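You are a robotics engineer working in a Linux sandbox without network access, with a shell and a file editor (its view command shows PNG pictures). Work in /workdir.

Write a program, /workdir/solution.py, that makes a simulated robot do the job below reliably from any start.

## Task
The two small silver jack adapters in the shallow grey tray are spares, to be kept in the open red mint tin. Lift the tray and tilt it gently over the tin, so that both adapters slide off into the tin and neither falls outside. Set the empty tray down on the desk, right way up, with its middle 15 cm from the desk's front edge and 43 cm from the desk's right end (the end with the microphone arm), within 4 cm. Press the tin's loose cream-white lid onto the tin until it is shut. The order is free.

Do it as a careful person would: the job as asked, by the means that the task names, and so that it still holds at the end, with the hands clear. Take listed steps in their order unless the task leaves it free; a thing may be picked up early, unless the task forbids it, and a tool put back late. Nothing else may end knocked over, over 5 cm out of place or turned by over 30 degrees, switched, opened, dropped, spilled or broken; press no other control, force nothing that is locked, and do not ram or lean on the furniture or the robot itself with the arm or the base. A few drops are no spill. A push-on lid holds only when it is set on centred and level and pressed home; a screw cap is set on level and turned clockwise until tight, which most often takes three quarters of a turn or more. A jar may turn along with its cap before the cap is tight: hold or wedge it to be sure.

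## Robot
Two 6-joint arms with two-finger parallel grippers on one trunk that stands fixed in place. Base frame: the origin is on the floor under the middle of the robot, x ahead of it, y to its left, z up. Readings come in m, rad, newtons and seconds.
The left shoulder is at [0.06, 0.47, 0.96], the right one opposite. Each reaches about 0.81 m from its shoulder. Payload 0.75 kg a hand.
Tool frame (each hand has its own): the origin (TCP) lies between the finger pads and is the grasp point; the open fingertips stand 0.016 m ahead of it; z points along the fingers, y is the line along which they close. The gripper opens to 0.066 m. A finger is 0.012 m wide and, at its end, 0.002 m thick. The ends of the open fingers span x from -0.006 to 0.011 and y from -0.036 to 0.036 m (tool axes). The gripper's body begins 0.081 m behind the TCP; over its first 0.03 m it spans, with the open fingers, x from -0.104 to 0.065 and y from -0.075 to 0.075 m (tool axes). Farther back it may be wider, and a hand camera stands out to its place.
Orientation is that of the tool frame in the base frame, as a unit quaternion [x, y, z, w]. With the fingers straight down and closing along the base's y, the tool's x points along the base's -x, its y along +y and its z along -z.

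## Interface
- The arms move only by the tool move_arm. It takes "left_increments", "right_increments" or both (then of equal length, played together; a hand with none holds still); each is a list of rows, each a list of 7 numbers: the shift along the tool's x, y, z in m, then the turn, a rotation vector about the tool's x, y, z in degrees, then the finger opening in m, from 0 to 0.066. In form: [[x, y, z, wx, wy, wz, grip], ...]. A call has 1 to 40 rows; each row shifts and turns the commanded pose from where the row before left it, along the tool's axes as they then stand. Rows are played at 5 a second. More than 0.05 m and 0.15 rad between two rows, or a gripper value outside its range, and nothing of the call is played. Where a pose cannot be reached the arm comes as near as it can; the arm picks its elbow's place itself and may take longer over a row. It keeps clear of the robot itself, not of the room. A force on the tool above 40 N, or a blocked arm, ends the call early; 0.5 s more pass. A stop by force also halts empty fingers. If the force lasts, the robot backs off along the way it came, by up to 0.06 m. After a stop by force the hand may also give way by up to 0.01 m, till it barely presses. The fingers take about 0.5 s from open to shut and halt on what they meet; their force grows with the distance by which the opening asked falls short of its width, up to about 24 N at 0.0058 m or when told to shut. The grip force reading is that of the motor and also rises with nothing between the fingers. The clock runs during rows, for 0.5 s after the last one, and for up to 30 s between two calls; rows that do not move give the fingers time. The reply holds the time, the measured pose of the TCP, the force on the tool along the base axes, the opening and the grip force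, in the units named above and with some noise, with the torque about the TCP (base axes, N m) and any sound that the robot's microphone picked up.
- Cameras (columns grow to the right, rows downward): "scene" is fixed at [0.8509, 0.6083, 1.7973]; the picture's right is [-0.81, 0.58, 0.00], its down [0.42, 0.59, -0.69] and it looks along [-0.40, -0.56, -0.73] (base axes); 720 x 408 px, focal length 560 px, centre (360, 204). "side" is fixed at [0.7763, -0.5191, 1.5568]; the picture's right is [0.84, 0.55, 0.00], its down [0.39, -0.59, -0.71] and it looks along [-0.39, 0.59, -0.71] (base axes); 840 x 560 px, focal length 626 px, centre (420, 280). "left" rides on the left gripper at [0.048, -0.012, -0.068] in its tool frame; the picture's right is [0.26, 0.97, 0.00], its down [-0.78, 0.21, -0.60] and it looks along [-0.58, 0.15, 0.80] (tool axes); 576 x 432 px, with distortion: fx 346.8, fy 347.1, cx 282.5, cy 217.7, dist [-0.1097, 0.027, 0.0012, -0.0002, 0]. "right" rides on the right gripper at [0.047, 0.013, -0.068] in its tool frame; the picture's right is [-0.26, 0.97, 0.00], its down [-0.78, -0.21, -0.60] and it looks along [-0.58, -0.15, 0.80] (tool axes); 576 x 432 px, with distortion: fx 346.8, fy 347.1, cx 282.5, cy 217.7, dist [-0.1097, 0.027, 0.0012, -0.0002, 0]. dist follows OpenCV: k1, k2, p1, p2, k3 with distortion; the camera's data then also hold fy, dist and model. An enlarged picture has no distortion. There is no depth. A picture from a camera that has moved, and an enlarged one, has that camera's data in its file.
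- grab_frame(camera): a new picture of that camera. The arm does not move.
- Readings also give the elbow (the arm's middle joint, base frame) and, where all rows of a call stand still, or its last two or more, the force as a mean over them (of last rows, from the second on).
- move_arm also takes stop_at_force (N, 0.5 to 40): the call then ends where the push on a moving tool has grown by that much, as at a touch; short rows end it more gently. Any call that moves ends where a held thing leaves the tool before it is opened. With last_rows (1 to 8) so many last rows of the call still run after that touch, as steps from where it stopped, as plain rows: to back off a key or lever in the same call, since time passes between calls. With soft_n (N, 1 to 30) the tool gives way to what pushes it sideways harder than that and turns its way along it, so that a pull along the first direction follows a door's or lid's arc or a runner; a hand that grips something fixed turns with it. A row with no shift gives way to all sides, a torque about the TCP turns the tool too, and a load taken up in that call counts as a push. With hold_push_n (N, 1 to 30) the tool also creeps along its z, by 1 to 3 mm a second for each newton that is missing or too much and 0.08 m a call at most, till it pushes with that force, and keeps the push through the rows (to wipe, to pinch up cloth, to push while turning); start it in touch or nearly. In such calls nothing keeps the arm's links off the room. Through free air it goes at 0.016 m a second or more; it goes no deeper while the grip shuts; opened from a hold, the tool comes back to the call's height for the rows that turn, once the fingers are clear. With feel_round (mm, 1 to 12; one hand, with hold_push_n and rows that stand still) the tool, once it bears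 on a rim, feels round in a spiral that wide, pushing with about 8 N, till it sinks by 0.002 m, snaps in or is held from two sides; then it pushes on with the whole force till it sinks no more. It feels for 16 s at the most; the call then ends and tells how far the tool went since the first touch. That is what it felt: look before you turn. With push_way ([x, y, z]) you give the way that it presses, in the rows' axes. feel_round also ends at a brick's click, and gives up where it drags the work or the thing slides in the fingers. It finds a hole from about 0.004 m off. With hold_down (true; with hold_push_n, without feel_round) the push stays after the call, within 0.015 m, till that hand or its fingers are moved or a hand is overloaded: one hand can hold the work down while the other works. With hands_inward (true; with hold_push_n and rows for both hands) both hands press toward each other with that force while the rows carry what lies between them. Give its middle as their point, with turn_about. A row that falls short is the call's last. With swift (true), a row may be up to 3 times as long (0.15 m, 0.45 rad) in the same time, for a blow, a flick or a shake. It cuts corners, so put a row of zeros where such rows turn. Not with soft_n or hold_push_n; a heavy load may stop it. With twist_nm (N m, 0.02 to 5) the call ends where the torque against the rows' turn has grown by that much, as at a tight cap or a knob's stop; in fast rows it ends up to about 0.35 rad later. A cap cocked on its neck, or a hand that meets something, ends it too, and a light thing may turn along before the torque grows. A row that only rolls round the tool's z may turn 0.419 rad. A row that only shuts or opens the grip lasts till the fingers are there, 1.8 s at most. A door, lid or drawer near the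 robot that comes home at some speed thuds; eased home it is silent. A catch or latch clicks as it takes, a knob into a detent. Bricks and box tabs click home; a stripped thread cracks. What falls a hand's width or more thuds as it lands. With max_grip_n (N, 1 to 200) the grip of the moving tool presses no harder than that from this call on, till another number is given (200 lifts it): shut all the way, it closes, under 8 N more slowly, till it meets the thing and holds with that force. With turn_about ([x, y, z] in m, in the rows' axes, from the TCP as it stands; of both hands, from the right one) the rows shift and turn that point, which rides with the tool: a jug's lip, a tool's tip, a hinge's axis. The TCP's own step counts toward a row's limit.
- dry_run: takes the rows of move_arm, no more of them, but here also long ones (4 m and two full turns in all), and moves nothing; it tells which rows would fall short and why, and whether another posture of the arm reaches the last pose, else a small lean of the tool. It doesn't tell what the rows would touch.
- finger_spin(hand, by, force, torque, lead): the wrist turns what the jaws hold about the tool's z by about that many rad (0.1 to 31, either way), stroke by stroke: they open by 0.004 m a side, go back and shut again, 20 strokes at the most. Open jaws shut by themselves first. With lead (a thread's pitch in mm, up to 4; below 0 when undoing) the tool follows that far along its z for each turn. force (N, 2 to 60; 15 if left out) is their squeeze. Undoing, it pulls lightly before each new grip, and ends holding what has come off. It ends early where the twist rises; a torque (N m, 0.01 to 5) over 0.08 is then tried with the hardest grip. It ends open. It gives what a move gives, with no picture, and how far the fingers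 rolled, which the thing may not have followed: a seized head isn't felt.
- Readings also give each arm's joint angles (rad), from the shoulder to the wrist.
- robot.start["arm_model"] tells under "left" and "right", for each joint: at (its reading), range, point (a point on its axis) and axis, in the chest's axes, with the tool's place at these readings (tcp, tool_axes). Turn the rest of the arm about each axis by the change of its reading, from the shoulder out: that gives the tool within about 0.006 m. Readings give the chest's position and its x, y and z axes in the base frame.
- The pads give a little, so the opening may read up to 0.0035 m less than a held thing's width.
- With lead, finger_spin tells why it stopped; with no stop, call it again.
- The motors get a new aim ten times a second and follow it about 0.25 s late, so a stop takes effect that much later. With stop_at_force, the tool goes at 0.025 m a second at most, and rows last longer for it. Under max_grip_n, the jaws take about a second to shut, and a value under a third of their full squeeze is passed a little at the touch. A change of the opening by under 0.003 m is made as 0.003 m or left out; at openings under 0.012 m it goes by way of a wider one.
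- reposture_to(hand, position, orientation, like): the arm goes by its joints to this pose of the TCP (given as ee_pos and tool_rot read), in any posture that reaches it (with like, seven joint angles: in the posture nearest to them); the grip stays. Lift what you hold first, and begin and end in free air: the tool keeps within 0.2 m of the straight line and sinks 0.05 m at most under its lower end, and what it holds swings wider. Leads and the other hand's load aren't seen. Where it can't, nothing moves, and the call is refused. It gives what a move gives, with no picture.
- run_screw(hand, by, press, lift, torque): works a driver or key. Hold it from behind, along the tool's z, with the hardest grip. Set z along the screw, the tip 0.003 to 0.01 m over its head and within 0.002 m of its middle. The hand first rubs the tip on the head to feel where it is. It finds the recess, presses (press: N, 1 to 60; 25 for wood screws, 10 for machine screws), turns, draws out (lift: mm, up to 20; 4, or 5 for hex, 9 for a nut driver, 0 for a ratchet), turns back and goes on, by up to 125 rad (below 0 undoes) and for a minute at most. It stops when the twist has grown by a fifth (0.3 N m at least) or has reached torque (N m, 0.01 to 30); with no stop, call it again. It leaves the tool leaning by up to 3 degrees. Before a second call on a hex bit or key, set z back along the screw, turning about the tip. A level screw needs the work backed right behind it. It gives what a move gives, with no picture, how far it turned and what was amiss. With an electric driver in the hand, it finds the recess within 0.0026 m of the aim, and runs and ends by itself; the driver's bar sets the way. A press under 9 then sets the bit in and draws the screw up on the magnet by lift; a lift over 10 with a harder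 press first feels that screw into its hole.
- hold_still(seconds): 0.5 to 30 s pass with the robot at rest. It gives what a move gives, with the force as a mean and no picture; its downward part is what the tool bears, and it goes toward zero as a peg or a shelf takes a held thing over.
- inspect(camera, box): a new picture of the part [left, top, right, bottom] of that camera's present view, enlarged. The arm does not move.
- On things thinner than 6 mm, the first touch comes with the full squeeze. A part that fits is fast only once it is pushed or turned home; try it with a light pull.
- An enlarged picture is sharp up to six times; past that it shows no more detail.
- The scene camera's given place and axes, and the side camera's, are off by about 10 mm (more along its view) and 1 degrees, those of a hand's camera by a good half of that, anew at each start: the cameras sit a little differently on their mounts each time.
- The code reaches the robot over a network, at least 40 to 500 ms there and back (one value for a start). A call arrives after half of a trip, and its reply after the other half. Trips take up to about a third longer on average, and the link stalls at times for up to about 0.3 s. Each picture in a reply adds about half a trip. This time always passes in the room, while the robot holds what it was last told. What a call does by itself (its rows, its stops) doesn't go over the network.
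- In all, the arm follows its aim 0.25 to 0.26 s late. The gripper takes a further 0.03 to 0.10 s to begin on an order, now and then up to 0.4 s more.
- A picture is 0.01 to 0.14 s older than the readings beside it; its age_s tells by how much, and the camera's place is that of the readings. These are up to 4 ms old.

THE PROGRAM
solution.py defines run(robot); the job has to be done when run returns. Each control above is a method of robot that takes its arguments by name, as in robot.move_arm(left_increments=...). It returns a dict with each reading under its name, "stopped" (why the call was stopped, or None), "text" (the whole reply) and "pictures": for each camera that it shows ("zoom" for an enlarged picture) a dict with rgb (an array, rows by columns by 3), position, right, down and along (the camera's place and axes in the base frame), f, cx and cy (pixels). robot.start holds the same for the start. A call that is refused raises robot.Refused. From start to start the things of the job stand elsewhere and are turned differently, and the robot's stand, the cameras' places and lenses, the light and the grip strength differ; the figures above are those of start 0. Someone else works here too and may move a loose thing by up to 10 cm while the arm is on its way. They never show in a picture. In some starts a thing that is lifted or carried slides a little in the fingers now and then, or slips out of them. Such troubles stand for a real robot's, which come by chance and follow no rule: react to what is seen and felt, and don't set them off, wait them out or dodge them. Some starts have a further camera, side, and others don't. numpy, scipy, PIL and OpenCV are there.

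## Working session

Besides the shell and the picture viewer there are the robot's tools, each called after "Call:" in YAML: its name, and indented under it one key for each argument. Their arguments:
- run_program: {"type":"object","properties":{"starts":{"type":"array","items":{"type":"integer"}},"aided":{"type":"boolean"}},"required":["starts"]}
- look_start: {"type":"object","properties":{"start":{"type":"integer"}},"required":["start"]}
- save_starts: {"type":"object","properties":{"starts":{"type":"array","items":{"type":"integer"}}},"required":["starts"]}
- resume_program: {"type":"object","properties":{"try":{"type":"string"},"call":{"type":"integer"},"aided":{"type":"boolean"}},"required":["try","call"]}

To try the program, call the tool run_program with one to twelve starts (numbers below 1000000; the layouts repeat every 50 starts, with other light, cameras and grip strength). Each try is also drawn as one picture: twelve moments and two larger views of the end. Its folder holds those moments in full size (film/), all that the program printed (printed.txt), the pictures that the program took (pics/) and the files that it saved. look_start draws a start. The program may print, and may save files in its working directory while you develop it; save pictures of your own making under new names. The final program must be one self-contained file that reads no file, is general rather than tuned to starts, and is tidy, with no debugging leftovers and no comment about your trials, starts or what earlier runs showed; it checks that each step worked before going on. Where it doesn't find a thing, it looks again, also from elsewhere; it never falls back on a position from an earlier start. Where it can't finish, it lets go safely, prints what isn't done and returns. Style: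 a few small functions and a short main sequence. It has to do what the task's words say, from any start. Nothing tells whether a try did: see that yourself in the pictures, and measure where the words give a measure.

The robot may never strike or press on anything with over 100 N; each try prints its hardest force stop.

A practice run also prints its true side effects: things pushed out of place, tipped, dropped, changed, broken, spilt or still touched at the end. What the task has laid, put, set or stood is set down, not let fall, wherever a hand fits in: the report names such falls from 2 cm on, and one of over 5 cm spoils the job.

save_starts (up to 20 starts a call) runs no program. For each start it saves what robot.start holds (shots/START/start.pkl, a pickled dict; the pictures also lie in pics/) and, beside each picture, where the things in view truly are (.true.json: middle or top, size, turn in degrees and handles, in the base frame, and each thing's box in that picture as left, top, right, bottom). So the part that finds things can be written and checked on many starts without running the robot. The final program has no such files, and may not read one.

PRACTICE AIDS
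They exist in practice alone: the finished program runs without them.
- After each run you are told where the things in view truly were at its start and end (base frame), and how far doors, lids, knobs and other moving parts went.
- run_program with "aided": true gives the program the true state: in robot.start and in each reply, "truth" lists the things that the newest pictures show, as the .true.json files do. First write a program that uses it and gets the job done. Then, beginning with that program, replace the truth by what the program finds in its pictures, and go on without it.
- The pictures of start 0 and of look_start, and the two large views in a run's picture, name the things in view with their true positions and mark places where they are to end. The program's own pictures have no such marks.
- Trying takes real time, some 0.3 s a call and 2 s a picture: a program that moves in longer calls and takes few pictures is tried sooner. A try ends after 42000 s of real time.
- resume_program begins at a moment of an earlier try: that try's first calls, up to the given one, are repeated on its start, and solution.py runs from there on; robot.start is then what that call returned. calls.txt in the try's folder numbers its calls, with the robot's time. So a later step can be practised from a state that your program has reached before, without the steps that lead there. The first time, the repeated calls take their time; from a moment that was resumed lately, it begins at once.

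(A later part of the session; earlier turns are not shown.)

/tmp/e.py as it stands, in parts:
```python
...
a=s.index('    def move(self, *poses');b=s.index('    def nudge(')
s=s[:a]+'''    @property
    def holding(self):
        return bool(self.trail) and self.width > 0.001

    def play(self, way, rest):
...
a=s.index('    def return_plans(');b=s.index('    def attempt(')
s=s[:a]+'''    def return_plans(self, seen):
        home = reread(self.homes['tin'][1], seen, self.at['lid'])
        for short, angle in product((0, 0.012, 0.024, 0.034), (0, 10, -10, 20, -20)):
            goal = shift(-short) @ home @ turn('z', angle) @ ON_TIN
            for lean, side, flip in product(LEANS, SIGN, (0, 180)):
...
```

Call:
run_program:
  starts: [330,331,332,333,335,336,337,338,339,340,341,342]

```text
start 330: the program ran to its end; ended at 3424 s after 1213 calls; force stops 0; side effects: none; picture: runs/083_start330/film.png
truly, at the start (base frame, m): badge blank tray middle [0.4, -0.13, 0.807], turned -90.0 degrees; mint tin middle [0.47, 0.031, 0.835], turned -11.0 degrees; jack adapter middle [0.4, -0.146, 0.809], turned -90.0 degrees; jack adapter middle [0.409, -0.121, 0.809], turned -90.0 degrees; studio desk top [0.42, 0.04, 0.8], turned -90.0 degrees; microphone boom middle [0.422, -0.286, 1.223], turned to 45.0 degrees (shut -5.0, open 45.0); mint tin lid middle [0.4, 0.15, 0.806], turned -90.0 degrees; gate pedal footswitch middle [0.566, -0.142, 0.847], slid to -0.0 (shut 0.0, open 0.004); preamp power switch middle [0.632, -0.24, 0.911], turned to 38.0 degrees (shut 0.0, open 38.0); headphones middle [0.421, 0.394, 0.842], turned -70.0 degrees; preamp phantom switch middle [0.632, -0.285, 0.902], turned to -0.0 degrees (shut 0.0, open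 38.0); chorus pedal footswitch middle [0.596, -0.067, 0.847], slid to -0.0 (shut 0.0, open 0.004); gate pedal middle [0.6, -0.145, 0.82], turned -95.0 degrees; preamp pad switch middle [0.632, -0.33, 0.902], turned to -0.0 degrees (shut 0.0, open 38.0); gate pedal depth knob middle [0.633, -0.163, 0.848], turned to 108.0 degrees (shut 0.0, open 270.0); gate pedal level knob middle [0.635, -0.133, 0.848], turned to 108.0 degrees (shut 0.0, open 270.0)
truly, at the end (base frame, m): badge blank tray middle [0.4, -0.13, 0.807], turned -90.0 degrees; mint tin middle [0.47, 0.031, 0.835], turned -11.0 degrees; jack adapter middle [0.4, -0.146, 0.809], turned -90.0 degrees; jack adapter middle [0.409, -0.121, 0.809], turned -90.0 degrees; studio desk top [0.42, 0.04, 0.8], turned -90.0 degrees; headphones middle [0.421, 0.394, 0.842], turned -70.0 degrees; mint tin lid middle [0.4, 0.15, 0.806], turned -90.0 degrees; microphone arm middle [0.294, -0.579, 0.965], turned to -20.0 degrees (shut -20.0, open 80.0); microphone boom middle [0.422, -0.286, 1.223], turned to 45.0 degrees (shut -5.0, open 45.0); headphone lead middle [0.396, 0.573, 0.808]; right arrow key middle [0.267, -0.041, 0.678], slid to -0.0 (shut 0.0, open 0.002); gate pedal footswitch middle [0.566, -0.142, 0.847], slid to -0.0 (shut 0.0, open 0.004); computer keyboard middle [0.309, 0.12, 0.667], turned -90.0 degrees; preamp phantom switch middle [0.632, -0.285, 0.902], turned to -0.0 degrees (shut 0.0, open 38.0); preamp power switch middle [0.632, -0.24, 0.911], turned to 38.0 degrees (shut 0.0, open 38.0); monitor controller mono switch middle [0.632, 0.405, 0.868], turned to -0.0 degrees (shut 0.0, open 38.0)
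truly, parts that move: microphone boom turns from -5 (shut) to 45 (open) degrees: 45 at the start, 45 to 45 on the way, 45 at the end; gate pedal footswitch slides from 0 (shut) to 4 (open) mm: -0 at the start, -0 to -0 on the way, -0 at the end; preamp power switch turns from 0 (shut) to 38 (open) degrees: 38 at the start, 38 to 38 on the way, 38 at the end; preamp phantom switch turns from 0 (shut) to 38 (open) degrees: -0 at the start, -0 to -0 on the way, -0 at the end; chorus pedal footswitch slides from 0 (shut) to 4 (open) mm: -0 at the start, -0 to -0 on the way, -0 at the end; preamp pad switch turns from 0 (shut) to 38 (open) degrees: -0 at the start, -0 to -0 on the way, -0 at the end; gate pedal depth knob turns from 0 (shut) to 270 (open) degrees: 108 at the start, 108 to 108 on the way, 108 at the end; gate pedal level knob turns from 0 (shut) to 270 (open) degrees: 108 at the start, 108 to 108 on the way, 108 at the end
Trouble: the tray and the edges of the desk are not seen together.
Trouble: the tray and the edges of the desk are not seen together.
Trouble: the tray and the edges of the desk are not seen together.
Trouble: the tray and the edges of the desk are not seen together.
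Trouble: the tray and the edges of the desk are not seen together.
Trouble: the tray and the edges of the desk are not seen together.
Trouble: the tray and the edges of the desk are not seen together.
Trouble: the tray and the edges of the desk are not seen together.
Trouble: the tray and the edges of the desk are not seen together.
Trouble: the tray and the edges of the desk are not seen together.
Not done: finding the things, pouring the adapters into the tin, setting the tray down at its goal, shutting the tin, putting the tin back with its lid shut.

start 331: the program ran to its end; ended at 529 s after 362 calls; force stops 0; side effects: none; picture: runs/083_start331/film.png
truly, at the start (base frame, m): badge blank tray middle [0.5, -0.18, 0.807], turned -90.0 degrees; mint tin middle [0.582, 0.093, 0.835], turned -54.0 degrees; jack adapter middle [0.5, -0.196, 0.809], turned -90.0 degrees; jack adapter middle [0.509, -0.171, 0.809], turned -90.0 degrees; studio desk top [0.52, -0.01, 0.8], turned -90.0 degrees; microphone boom middle [0.522, -0.336, 1.223], turned to 45.0 degrees (shut -5.0, open 45.0); mint tin lid middle [0.5, 0.1, 0.806], turned -90.0 degrees; headphones middle [0.521, 0.345, 0.842], turned -70.0 degrees
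truly, at the end (base frame, m): badge blank tray middle [0.474, -0.298, 0.807], turned -116.0 degrees; mint tin middle [0.585, 0.095, 0.835], turned -56.0 degrees; jack adapter middle [0.572, 0.091, 0.808], turned 134.0 degrees; jack adapter middle [0.585, 0.102, 0.808], turned 144.0 degrees; studio desk top [0.52, -0.01, 0.8], turned -90.0 degrees; headphones middle [0.521, 0.345, 0.842], turned -70.0 degrees; right arrow key middle [0.367, -0.091, 0.678], slid to -0.0 (shut 0.0, open 0.002); microphone arm middle [0.395, -0.629, 0.965], turned to -20.0 degrees (shut -20.0, open 80.0); down arrow key middle [0.367, -0.072, 0.678], slid to -0.0 (shut 0.0, open 0.002); headphone lead middle [0.495, 0.523, 0.808]; microphone boom middle [0.522, -0.336, 1.223], turned to 45.0 degrees (shut -5.0, open 45.0); up arrow key middle [0.387, -0.072, 0.678], slid to -0.0 (shut 0.0, open 0.002); left arrow key middle [0.367, -0.052, 0.678], slid to -0.0 (shut 0.0, open 0.002); computer mouse middle [0.44, -0.48, 0.679], turned -98.0 degrees; mint tin lid middle [0.585, 0.095, 0.876], turned -54.0 degrees; right shift key middle [0.391, -0.006, 0.678], slid to -0.0 (shut 0.0, open 0.002)
truly, parts that move: microphone boom turns from -5 (shut) to 45 (open) degrees: 45 at the start, 45 to 45 on the way, 45 at the end; left alt key slides from 0 (shut) to 2 (open) mm: -0 at the start, -0 to -0 on the way, -0 at the end; left control key slides from 0 (shut) to 2 (open) mm: -0 at the start, -0 to -0 on the way, -0 at the end; function key slides from 0 (shut) to 2 (open) mm: -0 at the start, -0 to -0 on the way, -0 at the end; space bar slides from 0 (shut) to 2 (open) mm: -0 at the start, -0 to -0 on the way, -0 at the end; right alt key slides from 0 (shut) to 2 (open) mm: -0 at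 the start, -0 to -0 on the way, -0 at the end; slash key slides from 0 (shut) to 2 (open) mm: -0 at the start, -0 to -0 on the way, -0 at the end; right arrow key slides from 0 (shut) to 2 (open) mm: -0 at the start, -0 to -0 on the way, -0 at the end
Trouble: the right arm has stopped in row 1 (right hand): the held thing left the tool; the commanded pose is now the measured one.
The job is done.

start 332: the program ran to its end; ended at 545 s after 416 calls; force stops 0; side effects: none; picture: runs/083_start332/film.png
truly, at the start (base frame, m): badge blank tray middle [0.5, -0.13, 0.807], turned -90.0 degrees; mint tin middle [0.406, 0.085, 0.835], turned 125.0 degrees; jack adapter middle [0.5, -0.146, 0.809], turned -90.0 degrees; jack adapter middle [0.509, -0.121, 0.809], turned -90.0 degrees; studio desk top [0.52, 0.04, 0.8], turned -90.0 degrees; microphone boom middle [0.522, -0.286, 1.223], turned to 45.0 degrees (shut -5.0, open 45.0); mint tin lid middle [0.5, 0.15, 0.806], turned -90.0 degrees
truly, at the end (base frame, m): badge blank tray middle [0.488, -0.236, 0.807], turned -114.0 degrees; mint tin middle [0.397, 0.088, 0.835], turned 120.0 degrees; jack adapter middle [0.387, 0.075, 0.808], turned 118.0 degrees; jack adapter middle [0.384, 0.107, 0.827], turned 29.0 degrees; studio desk top [0.52, 0.04, 0.8], turned -90.0 degrees; mint tin lid middle [0.397, 0.088, 0.876], turned -57.0 degrees; headphones middle [0.521, 0.395, 0.842], turned -70.0 degrees; microphone arm middle [0.395, -0.579, 0.965], turned to -20.0 degrees (shut -20.0, open 80.0); computer mouse middle [0.44, -0.43, 0.679], turned -98.0 degrees; microphone boom middle [0.522, -0.286, 1.223], turned to 45.0 degrees (shut -5.0, open 45.0); right arrow key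 middle [0.367, -0.041, 0.678], slid to -0.0 (shut 0.0, open 0.002); down arrow key middle [0.367, -0.022, 0.678], slid to -0.0 (shut 0.0, open 0.002); right alt key middle [0.367, 0.084, 0.678], slid to -0.0 (shut 0.0, open 0.002); headphone lead middle [0.495, 0.573, 0.808]; up arrow key middle [0.387, -0.022, 0.678], slid to -0.0 (shut 0.0, open 0.002); computer keyboard middle [0.409, 0.12, 0.667], turned -90.0 degrees
truly, parts that move: microphone boom turns from -5 (shut) to 45 (open) degrees: 45 at the start, 45 to 45 on the way, 45 at the end; microphone arm turns from -20 (shut) to 80 (open) degrees: -20 at the start, -20 to -20 on the way, -20 at the end; function key slides from 0 (shut) to 2 (open) mm: -0 at the start, -0 to -0 on the way, -0 at the end; space bar slides from 0 (shut) to 2 (open) mm: -0 at the start, -0 to -0 on the way, -0 at the end; left alt key slides from 0 (shut) to 2 (open) mm: -0 at the start, -0 to -0 on the way, -0 at the end; left control key slides from 0 (shut) to 2 (open) mm: -0 at the start, -0 to -0 on the way, -0 at the end; right alt key slides from 0 (shut) to 2 (open) mm: -0 at the start, -0 to -0 on the way, -0 at the end; right control key slides from 0 (shut) to 2 (open) mm: -0 at the start, -0 to -0 on the way, -0 at the end
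Trouble: the adapters are not both seen in the tin.
All steps are done, but the adapters could not both be made out in the tin.

start 333: the program ran to its end; ended at 525 s after 325 calls; force stops 0; side effects: none; picture: runs/083_start333/film.png
truly, at the start (base frame, m): badge blank tray middle [0.45, -0.08, 0.807], turned -90.0 degrees; mint tin middle [0.404, 0.107, 0.835], turned -16.0 degrees; jack adapter middle [0.45, -0.096, 0.809], turned -90.0 degrees; jack adapter middle [0.459, -0.071, 0.809], turned -90.0 degrees; studio desk top [0.47, 0.09, 0.8], turned -90.0 degrees; microphone boom middle [0.472, -0.236, 1.223], turned to 45.0 degrees (shut -5.0, open 45.0); mint tin lid middle [0.45, 0.2, 0.806], turned -90.0 degrees; headphones middle [0.471, 0.445, 0.842], turned -70.0 degrees; gate pedal footswitch middle [0.616, -0.092, 0.847], slid to -0.0 (shut 0.0, open 0.004)
truly, at the end (base frame, m): badge blank tray middle [0.442, -0.181, 0.807], turned -112.0 degrees; mint tin middle [0.395, 0.089, 0.835], turned -17.0 degrees; jack adapter middle [0.394, 0.105, 0.808], turned 162.0 degrees; jack adapter middle [0.392, 0.086, 0.808], turned 136.0 degrees; studio desk top [0.47, 0.09, 0.8], turned -90.0 degrees; microphone arm middle [0.345, -0.529, 0.965], turned to -20.0 degrees (shut -20.0, open 80.0); mint tin lid middle [0.395, 0.089, 0.876], turned -16.0 degrees; headphones middle [0.471, 0.445, 0.842], turned -70.0 degrees; microphone boom middle [0.472, -0.236, 1.223], turned to 45.0 degrees (shut -5.0, open 45.0); computer mouse middle [0.39, -0.38, 0.679], turned -98.0 degrees; computer keyboard middle [0.359, 0.17, 0.667], turned -90.0 degrees; headphone lead middle [0.445, 0.623, 0.808]
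truly, parts that move: microphone boom turns from -5 (shut) to 45 (open) degrees: 45 at the start, 45 to 45 on the way, 45 at the end; gate pedal footswitch slides from 0 (shut) to 4 (open) mm: -0 at the start, -0 to -0 on the way, -0 at the end; microphone arm turns from -20 (shut) to 80 (open) degrees: -20 at the start, -20 to -20 on the way, -20 at the end; space bar slides from 0 (shut) to 2 (open) mm: -0 at the start, -0 to -0 on the way, -0 at the end; m key slides from 0 (shut) to 2 (open) mm: -0 at the start, -0 to -0 on the way, -0 at the end; n key slides from 0 (shut) to 2 (open) mm: -0 at the start, -0 to -0 on the way, -0 at the end; comma key slides from 0 (shut) to 2 (open) mm: -0 at the start, -0 to -0 on the way, -0 at the end; b key slides from 0 (shut) to 2 (open) mm: -0 at the start, -0 to -0 on the way, -0 at the end
The job is done.

start 335: the program ran to its end; ended at 400 s after 296 calls; force stops 0; side effects: none; picture: runs/083_start335/film.png
truly, at the start (base frame, m): badge blank tray middle [0.5, -0.18, 0.807], turned -90.0 degrees; mint tin middle [0.412, 0.052, 0.835], turned -95.0 degrees; jack adapter middle [0.5, -0.196, 0.809], turned -90.0 degrees; jack adapter middle [0.509, -0.171, 0.809], turned -90.0 degrees; studio desk top [0.52, -0.01, 0.8], turned -90.0 degrees; microphone boom middle [0.522, -0.336, 1.223], turned to 45.0 degrees (shut -5.0, open 45.0); mint tin lid middle [0.5, 0.1, 0.806], turned -90.0 degrees; headphones middle [0.521, 0.344, 0.842], turned -70.0 degrees
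truly, at the end (base frame, m): badge blank tray middle [0.478, -0.31, 0.807], turned -118.0 degrees; mint tin middle [0.412, 0.052, 0.835], turned -97.0 degrees; jack adapter middle [0.402, 0.046, 0.814], turned 105.0 degrees; jack adapter middle [0.414, 0.071, 0.818], turned -170.0 degrees; studio desk top [0.52, -0.01, 0.8], turned -90.0 degrees; headphones middle [0.521, 0.344, 0.842], turned -70.0 degrees; mint tin lid middle [0.412, 0.052, 0.876], turned -98.0 degrees; right arrow key middle [0.367, -0.091, 0.678], slid to -0.0 (shut 0.0, open 0.002); down arrow key middle [0.367, -0.072, 0.678], slid to -0.0 (shut 0.0, open 0.002); up arrow key middle [0.387, -0.072, 0.678], slid to -0.0 (shut 0.0, open 0.002); microphone arm middle [0.394, -0.629, 0.965], turned to -20.0 degrees (shut -20.0, open 80.0); left arrow key middle [0.367, -0.052, 0.678], slid to -0.0 (shut 0.0, open 0.002); microphone boom middle [0.522, -0.336, 1.223], turned to 45.0 degrees (shut -5.0, open 45.0); headphone lead middle [0.496, 0.523, 0.808]; space bar middle [0.367, 0.11, 0.678], slid to -0.0 (shut 0.0, open 0.002); computer mouse middle [0.44, -0.48, 0.679], turned -98.0 degrees
truly, parts that move: microphone boom turns from -5 (shut) to 45 (open) degrees: 45 at the start, 45 to 45 on the way, 45 at the end; left alt key slides from 0 (shut) to 2 (open) mm: -0 at the start, -0 to -0 on the way, -0 at the end; function key slides from 0 (shut) to 2 (open) mm: -0 at the start, -0 to -0 on the way, -0 at the end; left control key slides from 0 (shut) to 2 (open) mm: -0 at the start, -0 to -0 on the way, -0 at the end; space bar slides from 0 (shut) to 2 (open) mm: -0 at the start, -0 to -0 on the way, -0 at the end; n key slides from 0 (shut) to 2 (open) mm: -0 at the start, -0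 to -0 on the way, -0 at the end; m key slides from 0 (shut) to 2 (open) mm: -0 at the start, -0 to -0 on the way, -0 at the end; comma key slides from 0 (shut) to 2 (open) mm: -0 at the start, -0 to -0 on the way, -0 at the end
The job is done.

start 336: the program ran to its end; ended at 489 s after 331 calls; force stops 0; side effects: none; picture: runs/083_start336/film.png
truly, at the start (base frame, m): badge blank tray middle [0.5, -0.08, 0.807], turned -90.0 degrees; mint tin middle [0.565, 0.072, 0.835], turned -153.0 degrees; jack adapter middle [0.5, -0.096, 0.809], turned -90.0 degrees; jack adapter middle [0.509, -0.071, 0.809], turned -90.0 degrees; studio desk top [0.52, 0.09, 0.8], turned -90.0 degrees; microphone boom middle [0.522, -0.236, 1.223], turned to 45.0 degrees (shut -5.0, open 45.0); mint tin lid middle [0.5, 0.2, 0.806], turned -90.0 degrees
truly, at the end (base frame, m): badge blank tray middle [0.483, -0.219, 0.807], turned -121.0 degrees; mint tin middle [0.558, 0.044, 0.835], turned -154.0 degrees; jack adapter middle [0.549, 0.053, 0.808], turned 26.0 degrees; jack adapter middle [0.566, 0.042, 0.808], turned 51.0 degrees; studio desk top [0.52, 0.09, 0.8], turned -90.0 degrees; microphone arm middle [0.395, -0.529, 0.965], turned to -20.0 degrees (shut -20.0, open 80.0); headphones middle [0.521, 0.445, 0.842], turned -70.0 degrees; computer mouse middle [0.44, -0.38, 0.679], turned -98.0 degrees; microphone boom middle [0.522, -0.236, 1.223], turned to 45.0 degrees (shut -5.0, open 45.0); computer keyboard middle [0.409, 0.17, 0.667], turned -90.0 degrees; mint tin lid middle [0.558, 0.044, 0.876], turned -155.0 degrees
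truly, parts that move: microphone boom turns from -5 (shut) to 45 (open) degrees: 45 at the start, 45 to 45 on the way, 45 at the end; microphone arm turns from -20 (shut) to 80 (open) degrees: -20 at the start, -20 to -20 on the way, -20 at the end; space bar slides from 0 (shut) to 2 (open) mm: -0 at the start, -0 to -0 on the way, -0 at the end; right alt key slides from 0 (shut) to 2 (open) mm: -0 at the start, -0 to -0 on the way, -0 at the end; function key slides from 0 (shut) to 2 (open) mm: -0 at the start, -0 to -0 on the way, -0 at the end; left alt key slides from 0 (shut) to 2 (open) mm: -0 at the start, -0 to -0 on the way, -0 at the end; right control key slides from 0 (shut) to 2 (open) mm: -0 at the start, -0 to -0 on the way, -0 at the end; left control key slides from 0 (shut) to 2 (open) mm: -0 at the start, -0 to -0 on the way, -0 at the end
The job is done.

start 337: the program ran to its end; ended at 408 s after 320 calls; force stops 0; side effects: none; picture: runs/083_start337/film.png
truly, at the start (base frame, m): badge blank tray middle [0.45, -0.08, 0.807], turned -90.0 degrees; mint tin middle [0.521, 0.104, 0.835], turned -87.0 degrees; jack adapter middle [0.45, -0.096, 0.809], turned -90.0 degrees; jack adapter middle [0.459, -0.071, 0.809], turned -90.0 degrees; studio desk top [0.47, 0.09, 0.8], turned -90.0 degrees; microphone boom middle [0.472, -0.236, 1.223], turned to 45.0 degrees (shut -5.0, open 45.0); mint tin lid middle [0.45, 0.2, 0.806], turned -90.0 degrees; headphones middle [0.471, 0.444, 0.842], turned -70.0 degrees; gate pedal footswitch middle [0.616, -0.092, 0.847], slid to -0.0 (shut 0.0, open 0.004)
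truly, at the end (base frame, m): badge blank tray middle [0.43, -0.192, 0.807], turned -114.0 degrees; mint tin middle [0.526, 0.101, 0.835], turned -87.0 degrees; jack adapter middle [0.521, 0.103, 0.808], turned 96.0 degrees; jack adapter middle [0.51, 0.105, 0.808], turned 93.0 degrees; studio desk top [0.47, 0.09, 0.8], turned -90.0 degrees; microphone arm middle [0.344, -0.529, 0.965], turned to -20.0 degrees (shut -20.0, open 80.0); headphones middle [0.471, 0.444, 0.842], turned -70.0 degrees; computer mouse middle [0.39, -0.38, 0.679], turned -98.0 degrees; microphone boom middle [0.472, -0.236, 1.223], turned to 45.0 degrees (shut -5.0, open 45.0); mint tin lid middle [0.526, 0.101, 0.876], turned -86.0 degrees; computer keyboard middle [0.359, 0.17, 0.667], turned -90.0 degrees; right arrow key middle [0.317, 0.009, 0.678], slid to -0.0 (shut 0.0, open 0.002); vocal microphone lead middle [0.498, -0.558, 0.824]; left arrow key middle [0.317, 0.048, 0.678], slid to -0.0 (shut 0.0, open 0.002); down arrow key middle [0.317, 0.028, 0.678], slid to -0.0 (shut 0.0, open 0.002); headphone lead middle [0.446, 0.623, 0.808]
truly, parts that move: microphone boom turns from -5 (shut) to 45 (open) degrees: 45 at the start, 45 to 45 on the way, 45 at the end; gate pedal footswitch slides from 0 (shut) to 4 (open) mm: -0 at the start, -0 to -0 on the way, -0 at the end; microphone arm turns from -20 (shut) to 80 (open) degrees: -20 at the start, -20 to -20 on the way, -20 at the end; space bar slides from 0 (shut) to 2 (open) mm: -0 at the start, -0 to -0 on the way, -0 at the end; n key slides from 0 (shut) to 2 (open) mm: -0 at the start, -0 to -0 on the way, -0 at the end; m key slides from 0 (shut) to 2 (open) mm: -0 at the start, -0 to -0 on the way, -0 at the end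; b key slides from 0 (shut) to 2 (open) mm: -0 at the start, -0 to -0 on the way, -0 at the end; comma key slides from 0 (shut) to 2 (open) mm: -0 at the start, -0 to -0 on the way, -0 at the end
Trouble: the tin is not seen where it should be.
The job is done.

start 338: the program ran to its end; ended at 488 s after 392 calls; force stops 0; side effects: none; picture: runs/083_start338/film.png
truly, at the start (base frame, m): badge blank tray middle [0.4, -0.13, 0.807], turned -90.0 degrees; mint tin middle [0.547, 0.079, 0.835], turned -82.0 degrees; jack adapter middle [0.4, -0.146, 0.809], turned -90.0 degrees; jack adapter middle [0.409, -0.121, 0.809], turned -90.0 degrees; studio desk top [0.42, 0.04, 0.8], turned -90.0 degrees; microphone boom middle [0.422, -0.286, 1.223], turned to 45.0 degrees (shut -5.0, open 45.0); mint tin lid middle [0.4, 0.15, 0.806], turned -90.0 degrees; headphones middle [0.421, 0.394, 0.842], turned -70.0 degrees; gate pedal footswitch middle [0.566, -0.142, 0.847], slid to -0.0 (shut 0.0, open 0.004); chorus pedal footswitch middle [0.596, -0.067, 0.847], slid to -0.0 (shut 0.0, open 0.004)
truly, at the end (base frame, m): badge blank tray middle [0.395, -0.258, 0.807], turned -111.0 degrees; mint tin middle [0.533, 0.1, 0.835], turned -82.0 degrees; jack adapter middle [0.517, 0.101, 0.808], turned 98.0 degrees; jack adapter middle [0.528, 0.094, 0.808], turned 99.0 degrees; studio desk top [0.42, 0.04, 0.8], turned -90.0 degrees; headphones middle [0.421, 0.394, 0.842], turned -70.0 degrees; microphone arm middle [0.294, -0.579, 0.965], turned to -20.0 degrees (shut -20.0, open 80.0); microphone boom middle [0.422, -0.286, 1.223], turned to 45.0 degrees (shut -5.0, open 45.0); mint tin lid middle [0.533, 0.1, 0.876],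 turned -82.0 degrees; right arrow key middle [0.267, -0.041, 0.678], slid to -0.0 (shut 0.0, open 0.002); headphone lead middle [0.396, 0.573, 0.808]; gate pedal footswitch middle [0.566, -0.142, 0.847], slid to -0.0 (shut 0.0, open 0.004); down arrow key middle [0.267, -0.022, 0.678], slid to -0.0 (shut 0.0, open 0.002); computer keyboard middle [0.309, 0.12, 0.667], turned -90.0 degrees; left arrow key middle [0.267, -0.002, 0.678], slid to -0.0 (shut 0.0, open 0.002); preamp power switch middle [0.632, -0.24, 0.911], turned to 38.0 degrees (shut 0.0, open 38.0)
truly, parts that move: microphone boom turns from -5 (shut) to 45 (open) degrees: 45 at the start, 45 to 45 on the way, 45 at the end; gate pedal footswitch slides from 0 (shut) to 4 (open) mm: -0 at the start, -0 to -0 on the way, -0 at the end; chorus pedal footswitch slides from 0 (shut) to 4 (open) mm: -0 at the start, -0 to -0 on the way, -0 at the end; microphone arm turns from -20 (shut) to 80 (open) degrees: -20 at the start, -20 to -20 on the way, -20 at the end; function key slides from 0 (shut) to 2 (open) mm: -0 at the start, -0 to -0 on the way, -0 at the end; space bar slides from 0 (shut) to 2 (open) mm: -0 at the start, -0 to -0 on the way, -0 at the end; left alt key slides from 0 (shut) to 2 (open) mm: -0 at the start, -0 to -0 on the way, -0 at the end; left control key slides from 0 (shut) to 2 (open) mm: -0 at the start, -0 to -0 on the way, -0 at the end
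Trouble: the adapters are not both seen in the tin.
All steps are done, but the adapters could not both be made out in the tin.

start 339: the program ran to its end; ended at 473 s after 328 calls; force stops 0; side effects: none; picture: runs/083_start339/film.png
truly, at the start (base frame, m): badge blank tray middle [0.4, -0.13, 0.807], turned -90.0 degrees; mint tin middle [0.392, 0.032, 0.835], turned 87.0 degrees; jack adapter middle [0.4, -0.146, 0.809], turned -90.0 degrees; jack adapter middle [0.409, -0.121, 0.809], turned -90.0 degrees; studio desk top [0.42, 0.04, 0.8], turned -90.0 degrees; microphone boom middle [0.422, -0.286, 1.222], turned to 44.8 degrees (shut -5.0, open 45.0); mint tin lid middle [0.4, 0.15, 0.806], turned -90.0 degrees; gate pedal footswitch middle [0.566, -0.142, 0.847], slid to -0.0 (shut 0.0, open 0.004); preamp power switch middle [0.632, -0.24, 0.911], turned to 38.0 degrees (shut 0.0, open 38.0); preamp phantom switch middle [0.632, -0.285, 0.902], turned to -0.0 degrees (shut 0.0, open 38.0); chorus pedal footswitch middle [0.596, -0.067, 0.847], slid to -0.0 (shut 0.0, open 0.004); preamp pad switch middle [0.632, -0.33, 0.902], turned to -0.0 degrees (shut 0.0, open 38.0); gate pedal middle [0.6, -0.145, 0.82], turned -95.0 degrees; headphones middle [0.421, 0.394, 0.842], turned -70.0 degrees; gate pedal depth knob middle [0.633, -0.163, 0.848], turned to 108.0 degrees (shut 0.0, open 270.0); gate pedal level knob middle [0.635, -0.133, 0.848], turned to 108.0 degrees (shut 0.0, open 270.0)
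truly, at the end (base frame, m): badge blank tray middle [0.378, -0.235, 0.807], turned -115.0 degrees; mint tin middle [0.388, 0.037, 0.835], turned 94.0 degrees; jack adapter middle [0.394, 0.041, 0.808], turned 85.0 degrees; jack adapter middle [0.376, 0.033, 0.808], turned 94.0 degrees; studio desk top [0.42, 0.04, 0.8], turned -90.0 degrees; headphones middle [0.421, 0.394, 0.842], turned -70.0 degrees; microphone arm middle [0.294, -0.579, 0.965], turned to -20.0 degrees (shut -20.0, open 80.0); microphone boom middle [0.422, -0.286, 1.222], turned to 44.8 degrees (shut -5.0, open 45.0); mint tin lid middle [0.388, 0.037, 0.876], turned -87.0 degrees; caps lock key middle [0.312, 0.287, 0.678], slid to -0.0 (shut 0.0, open 0.002); a key middle [0.312, 0.265, 0.678], slid to -0.0 (shut 0.0, open 0.002); s key middle [0.312, 0.245, 0.678], slid to -0.0 (shut 0.0, open 0.002); d key middle [0.312, 0.226, 0.678], slid to -0.0 (shut 0.0, open 0.002); f key middle [0.312, 0.206, 0.678], slid to -0.0 (shut 0.0, open 0.002); g key middle [0.312, 0.187, 0.678], slid to -0.0 (shut 0.0, open 0.002); space bar middle [0.267, 0.16, 0.678], slid to -0.0 (shut 0.0, open 0.002)
truly, parts that move: microphone boom turns from -5 (shut) to 45 (open) degrees: 44.8 at the start, 44.8 to 44.8 on the way, 44.8 at the end; gate pedal footswitch slides from 0 (shut) to 4 (open) mm: -0 at the start, -0 to -0 on the way, -0 at the end; preamp power switch turns from 0 (shut) to 38 (open) degrees: 38 at the start, 38 to 38 on the way, 38 at the end; preamp phantom switch turns from 0 (shut) to 38 (open) degrees: -0 at the start, -0 to -0 on the way, -0 at the end; chorus pedal footswitch slides from 0 (shut) to 4 (open) mm: -0 at the start, -0 to -0 on the way, -0 at the end; preamp pad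 switch turns from 0 (shut) to 38 (open) degrees: -0 at the start, -0 to -0 on the way, -0 at the end; gate pedal depth knob turns from 0 (shut) to 270 (open) degrees: 108 at the start, 108 to 108 on the way, 108 at the end; gate pedal level knob turns from 0 (shut) to 270 (open) degrees: 108 at the start, 108 to 108 on the way, 108 at the end
The job is done.

start 340: the program ran to its end; ended at 579 s after 378 calls; force stops 0; side effects: none; picture: runs/083_start340/film.png
truly, at the start (base frame, m): badge blank tray middle [0.5, -0.18, 0.807], turned -90.0 degrees; mint tin middle [0.408, -0.095, 0.835], turned 86.0 degrees; jack adapter middle [0.5, -0.196, 0.809], turned -90.0 degrees; jack adapter middle [0.509, -0.171, 0.809], turned -90.0 degrees; studio desk top [0.52, -0.01, 0.8], turned -90.0 degrees; microphone boom middle [0.522, -0.336, 1.223], turned to 45.0 degrees (shut -5.0, open 45.0); headphones middle [0.521, 0.344, 0.842], turned -70.0 degrees; headphone lead middle [0.496, 0.523, 0.808]
truly, at the end (base frame, m): badge blank tray middle [0.471, -0.307, 0.807], turned -116.0 degrees; mint tin middle [0.418, -0.096, 0.835], turned 87.0 degrees; jack adapter middle [0.405, -0.093, 0.808], turned 89.0 degrees; jack adapter middle [0.416, -0.095, 0.808], turned 90.0 degrees; studio desk top [0.52, -0.01, 0.8], turned -90.0 degrees; mint tin lid middle [0.418, -0.096, 0.876], turned -94.0 degrees; headphones middle [0.521, 0.344, 0.842], turned -70.0 degrees; right arrow key middle [0.367, -0.091, 0.678], slid to -0.0 (shut 0.0, open 0.002); down arrow key middle [0.367, -0.072, 0.678], slid to -0.0 (shut 0.0, open 0.002); up arrow key middle [0.387, -0.072, 0.678], slid to -0.0 (shut 0.0, open 0.002); left arrow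 key middle [0.367, -0.052, 0.678], slid to -0.0 (shut 0.0, open 0.002); headphone lead middle [0.496, 0.523, 0.808]; microphone arm middle [0.394, -0.629, 0.965], turned to -20.0 degrees (shut -20.0, open 80.0); microphone boom middle [0.522, -0.336, 1.223], turned to 45.0 degrees (shut -5.0, open 45.0); computer mouse middle [0.44, -0.48, 0.679], turned -98.0 degrees; right control key middle [0.367, 0.004, 0.678], slid to -0.0 (shut 0.0, open 0.002)
truly, parts that move: microphone boom turns from -5 (shut) to 45 (open) degrees: 45 at the start, 45 to 45 on the way, 45 at the end; left alt key slides from 0 (shut) to 2 (open) mm: -0 at the start, -0 to -0 on the way, -0 at the end; left control key slides from 0 (shut) to 2 (open) mm: -0 at the start, -0 to -0 on the way, -0 at the end; function key slides from 0 (shut) to 2 (open) mm: -0 at the start, -0 to -0 on the way, -0 at the end; space bar slides from 0 (shut) to 2 (open) mm: -0 at the start, -0 to -0 on the way, -0 at the end; n key slides from 0 (shut) to 2 (open) mm: -0 at the start, -0 to -0 on the way, -0 at the end; m key slides from 0 (shut) to 2 (open) mm: -0 at the start, -0 to -0 on the way, -0 at the end; comma key slides from 0 (shut) to 2 (open) mm: -0 at the start, -0 to -0 on the way, -0 at the end
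The job is done.

start 341: the program ran to its end; ended at 413 s after 326 calls; force stops 0; side effects: none; picture: runs/083_start341/film.png
truly, at the start (base frame, m): badge blank tray middle [0.4, -0.13, 0.807], turned -90.0 degrees; mint tin middle [0.514, 0.008, 0.835], turned 41.0 degrees; jack adapter middle [0.4, -0.146, 0.809], turned -90.0 degrees; jack adapter middle [0.409, -0.121, 0.809], turned -90.0 degrees; studio desk top [0.42, 0.04, 0.8], turned -90.0 degrees; microphone boom middle [0.422, -0.286, 1.222], turned to 44.8 degrees (shut -5.0, open 45.0); mint tin lid middle [0.4, 0.15, 0.806], turned -90.0 degrees; gate pedal footswitch middle [0.566, -0.142, 0.847], slid to -0.0 (shut 0.0, open 0.004); preamp power switch middle [0.632, -0.24, 0.911], turned to 38.0 degrees (shut 0.0, open 38.0); preamp phantom switch middle [0.632, -0.285, 0.902], turned to -0.0 degrees (shut 0.0, open 38.0); headphones middle [0.421, 0.394, 0.842], turned -70.0 degrees; chorus pedal footswitch middle [0.596, -0.067, 0.847], slid to -0.0 (shut 0.0, open 0.004); preamp pad switch middle [0.632, -0.33, 0.902], turned to -0.0 degrees (shut 0.0, open 38.0); pick box lid middle [0.62, 0.015, 0.849], turned -78.0 degrees; gate pedal middle [0.6, -0.145, 0.82], turned -95.0 degrees; microphone arm middle [0.294, -0.579, 0.965], turned to -20.0 degrees (shut -20.0, open 80.0)
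truly, at the end (base frame, m): badge blank tray middle [0.375, -0.244, 0.807], turned -114.0 degrees; mint tin middle [0.511, 0.007, 0.835], turned 43.0 degrees; jack adapter middle [0.505, 0.023, 0.808], turned 45.0 degrees; jack adapter middle [0.505, 0.007, 0.808], turned 48.0 degrees; studio desk top [0.42, 0.04, 0.8], turned -90.0 degrees; headphones middle [0.421, 0.394, 0.842], turned -70.0 degrees; microphone arm middle [0.294, -0.579, 0.965], turned to -20.0 degrees (shut -20.0, open 80.0); microphone boom middle [0.422, -0.286, 1.222], turned to 44.8 degrees (shut -5.0, open 45.0); left alt key middle [0.267, 0.257, 0.678], slid to -0.0 (shut 0.0, open 0.002); function key middle [0.267, 0.232, 0.678], slid to -0.0 (shut 0.0, open 0.002); space bar middle [0.267, 0.16, 0.678], slid to -0.0 (shut 0.0, open 0.002); headphone lead middle [0.396, 0.573, 0.808]; right arrow key middle [0.267, -0.041, 0.678], slid to -0.0 (shut 0.0, open 0.002); gate pedal footswitch middle [0.566, -0.142, 0.847], slid to -0.0 (shut 0.0, open 0.004); down arrow key middle [0.267, -0.022, 0.678], slid to -0.0 (shut 0.0, open 0.002); computer keyboard middle [0.309, 0.12, 0.667], turned -90.0 degrees
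truly, parts that move: microphone boom turns from -5 (shut) to 45 (open) degrees: 44.8 at the start, 44.8 to 44.8 on the way, 44.8 at the end; gate pedal footswitch slides from 0 (shut) to 4 (open) mm: -0 at the start, -0 to -0 on the way, -0 at the end; preamp power switch turns from 0 (shut) to 38 (open) degrees: 38 at the start, 38 to 38 on the way, 38 at the end; preamp phantom switch turns from 0 (shut) to 38 (open) degrees: -0 at the start, -0 to -0 on the way, -0 at the end; chorus pedal footswitch slides from 0 (shut) to 4 (open) mm: -0 at the start, -0 to -0 on the way, -0 at the end; preamp pad switch turns from 0 (shut) to 38 (open) degrees: -0 at the start, -0 to -0 on the way, -0 at the end; microphone arm turns from -20 (shut) to 80 (open) degrees: -20 at the start, -20 to -20 on the way, -20 at the end; monitor controller mono switch turns from 0 (shut) to 38 (open) degrees: -0 at the start, -0 to -0 on the way, -0 at the end
The job is done.

start 342: the program ran to its end; ended at 750 s after 602 calls; force stops 0; side effects: none; picture: runs/083_start342/film.png
truly, at the start (base frame, m): badge blank tray middle [0.45, -0.13, 0.807], turned -90.0 degrees; mint tin middle [0.535, 0.026, 0.835], turned -103.0 degrees; jack adapter middle [0.45, -0.146, 0.809], turned -90.0 degrees; jack adapter middle [0.459, -0.121, 0.809], turned -90.0 degrees; studio desk top [0.47, 0.04, 0.8], turned -90.0 degrees; microphone boom middle [0.472, -0.286, 1.223], turned to 45.0 degrees (shut -5.0, open 45.0); mint tin lid middle [0.45, 0.15, 0.806], turned -90.0 degrees; gate pedal footswitch middle [0.616, -0.142, 0.847], slid to -0.0 (shut 0.0, open 0.004); preamp power switch middle [0.682, -0.239, 0.911], turned to 38.0 degrees (shut 0.0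, open 38.0); microphone arm middle [0.345, -0.579, 0.965], turned to -20.0 degrees (shut -20.0, open 80.0); headphones middle [0.471, 0.395, 0.842], turned -70.0 degrees
truly, at the end (base frame, m): badge blank tray middle [0.424, -0.251, 0.807], turned -119.0 degrees; mint tin middle [0.54, 0.02, 0.835], turned -106.0 degrees; jack adapter middle [0.535, 0.048, 0.827], turned 52.0 degrees; jack adapter middle [0.534, 0.017, 0.808], turned -115.0 degrees; studio desk top [0.47, 0.04, 0.8], turned -90.0 degrees; headphones middle [0.471, 0.395, 0.842], turned -70.0 degrees; microphone arm middle [0.345, -0.579, 0.965], turned to -20.0 degrees (shut -20.0, open 80.0); microphone boom middle [0.472, -0.286, 1.223], turned to 45.0 degrees (shut -5.0, open 45.0); computer mouse middle [0.39, -0.43, 0.679], turned -98.0 degrees; space bar middle [0.317, 0.16, 0.678], slid to -0.0 (shut 0.0, open 0.002); right arrow key middle [0.317, -0.041, 0.678], slid to -0.0 (shut 0.0, open 0.002); down arrow key middle [0.317, -0.022, 0.678], slid to -0.0 (shut 0.0, open 0.002); up arrow key middle [0.337, -0.022, 0.678], slid to -0.0 (shut 0.0, open 0.002); headphone lead middle [0.445, 0.573, 0.808]; right alt key middle [0.317, 0.084, 0.678], slid to -0.0 (shut 0.0, open 0.002); left arrow key middle [0.317, -0.002, 0.678], slid to -0.0 (shut 0.0, open 0.002)
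truly, parts that move: microphone boom turns from -5 (shut) to 45 (open) degrees: 45 at the start, 45 to 45 on the way, 45 at the end; gate pedal footswitch slides from 0 (shut) to 4 (open) mm: -0 at the start, -0 to -0 on the way, -0 at the end; preamp power switch turns from 0 (shut) to 38 (open) degrees: 38 at the start, 38 to 38 on the way, 38 at the end; microphone arm turns from -20 (shut) to 80 (open) degrees: -20 at the start, -20 to -20 on the way, -20 at the end; right arrow key slides from 0 (shut) to 2 (open) mm: -0 at the start, -0 to -0 on the way, -0 at the end; down arrow key slides from 0 (shut) to 2 (open) mm: -0 at the start, -0 to -0 on the way, -0 at the end; function key slides from 0 (shut) to 2 (open) mm: -0 at the start, -0 to -0 on the way, -0 at the end; v key slides from 0 (shut) to 2 (open) mm: -0 at the start, -0 to -0 on the way, -0 at the end
Trouble: the right arm has stopped in row 6 (right hand): the held thing left the tool; the commanded pose is now the measured one.
Trouble: the tin is not seen where it should be.
Trouble: the right arm has stopped in row 4 (right hand): the held thing left the tool; the commanded pose is now the measured one.
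Trouble: the right hand feels nothing to rest on.
The job is done.
```

```bash
cd /workdir && cp solution.py final_v16.py && ls runs/083_start330/pics | head -60 && ls runs/083_start330/pics | wc -l && head -60 runs/083_start330/calls.txt | cut -c1-160
```

```text
000_left.json
000_left.png
000_right.json
000_right.png
000_scene.json
000_scene.png
000_side.json
000_side.png
002_right.json
002_right.png
005_left.json
005_left.png
007_right.json
007_right.png
008_zoom.json
008_zoom.png
014_right.json
014_right.png
015_zoom.json
015_zoom.png
016_zoom.json
016_zoom.png
017_zoom.json
017_zoom.png
019_zoom.json
019_zoom.png
023_right.json
023_right.png
024_zoom.json
024_zoom.png
026_zoom.json
026_zoom.png
027_zoom.json
027_zoom.png
029_zoom.json
029_zoom.png
033_right.json
033_right.png
034_zoom.json
034_zoom.png
035_zoom.json
035_zoom.png
037_zoom.json
037_zoom.png
038_zoom.json
038_zoom.png
043_right.json
043_right.png
044_zoom.json
044_zoom.png
046_zoom.json
046_zoom.png
047_zoom.json
047_zoom.png
049_zoom.json
049_zoom.png
053_right.json
053_right.png
054_zoom.json
054_zoom.png
1694
1 2.3 s move_arm
2 2.7 s grab_frame
3 5.2 s move_arm
4 5.5 s grab_frame
5 8.2 s move_arm
6 8.5 s grab_frame
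7 9.3 s inspect
8 14.2 s move_arm
9 17.0 s move_arm
10 20.9 s move_arm
11 21.2 s grab_frame
12 21.9 s inspect
13 25.0 s inspect
14 28.5 s inspect
15 31.7 s inspect
16 38.1 s move_arm
17 42.1 s move_arm
18 42.5 s grab_frame
19 43.2 s inspect
20 46.5 s inspect
21 50.1 s inspect
22 53.3 s inspect
23 59.6 s move_arm
24 63.4 s move_arm
25 63.8 s grab_frame
26 64.5 s inspect
27 67.9 s inspect
28 71.0 s inspect
29 74.5 s inspect
30 80.8 s move_arm
31 85.0 s move_arm
32 85.3 s grab_frame
33 86.0 s inspect
34 89.3 s inspect
35 92.5 s inspect
36 96.3 s inspect
37 103.2 s move_arm
38 107.3 s move_arm
39 107.6 s grab_frame
40 108.3 s inspect
41 111.8 s inspect
42 115.2 s inspect
43 118.6 s inspect
44 125.4 s move_arm
45 129.2 s move_arm
46 129.6 s grab_frame
47 130.3 s inspect
48 133.4 s inspect
49 136.6 s inspect
50 140.2 s inspect
51 146.8 s move_arm
52 150.8 s move_arm
53 151.2 s grab_frame
54 151.9 s inspect
55 155.3 s inspect
56 158.6 s inspect
57 161.9 s inspect
58 168.9 s move_arm
59 172.6 s move_arm
60 172.9 s grab_frame
```

View /workdir/runs/083_start341/film.png

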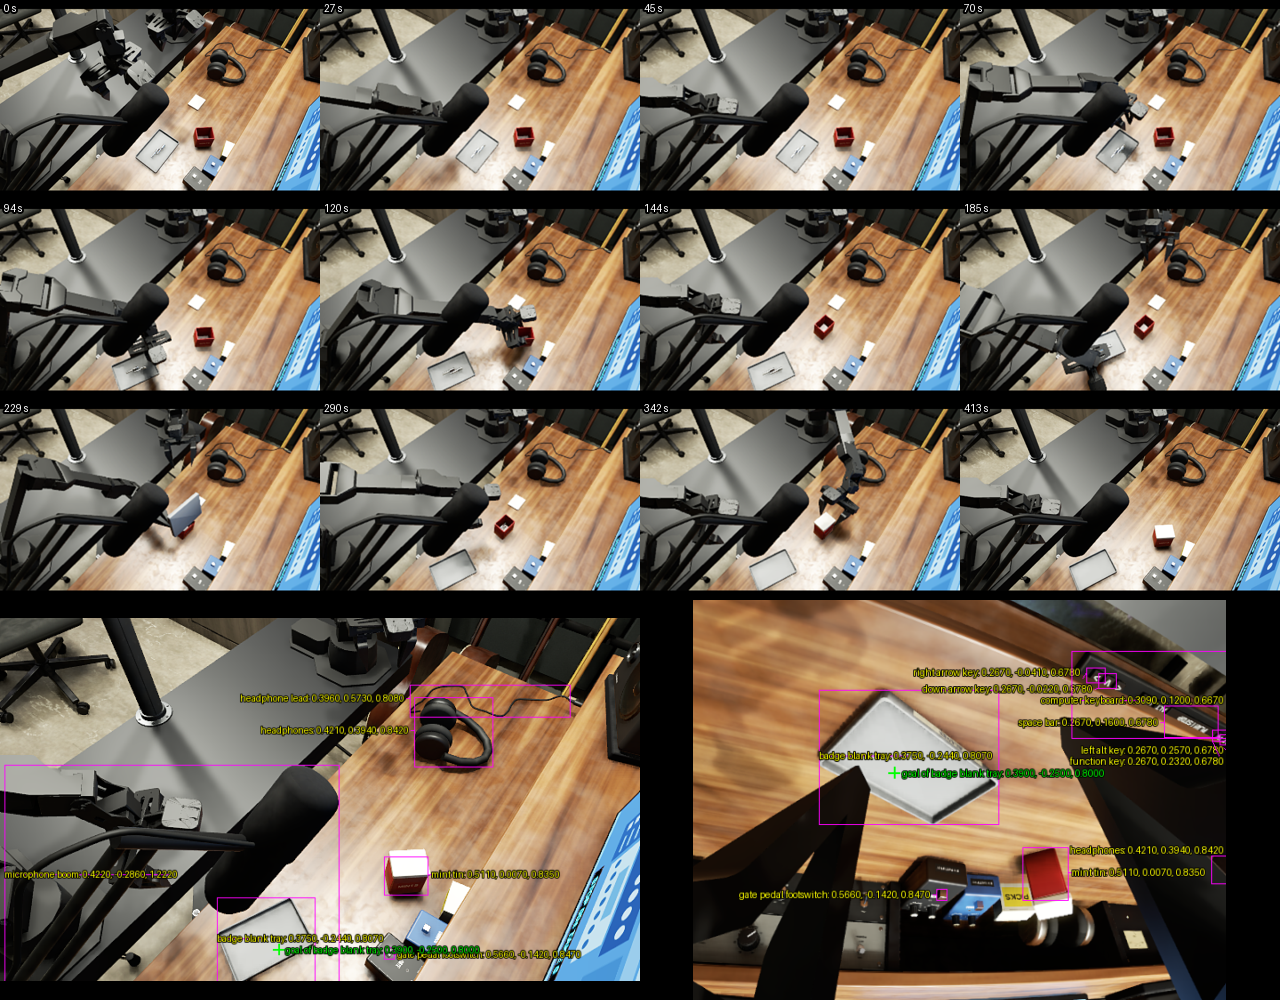

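```bash
cd /workdir && python3 - <<'E'
import cv2,numpy as np
d='runs/083_start330/pics/'
n=['007_right','008_zoom','014_right','015_zoom','016_zoom','023_right','024_zoom','033_right','043_right']
ims=[cv2.resize(cv2.imread(d+x+'.png'),(480,360)) for x in n]
for i,x in zip(ims,n): cv2.putText(i,x,(5,20),0,.6,(0,255,0),2)
cv2.imwrite('v/a.png',np.vstack([np.hstack(ims[k:k+3]) for k in (0,3,6)]))
E
```

```text
(no output)
```

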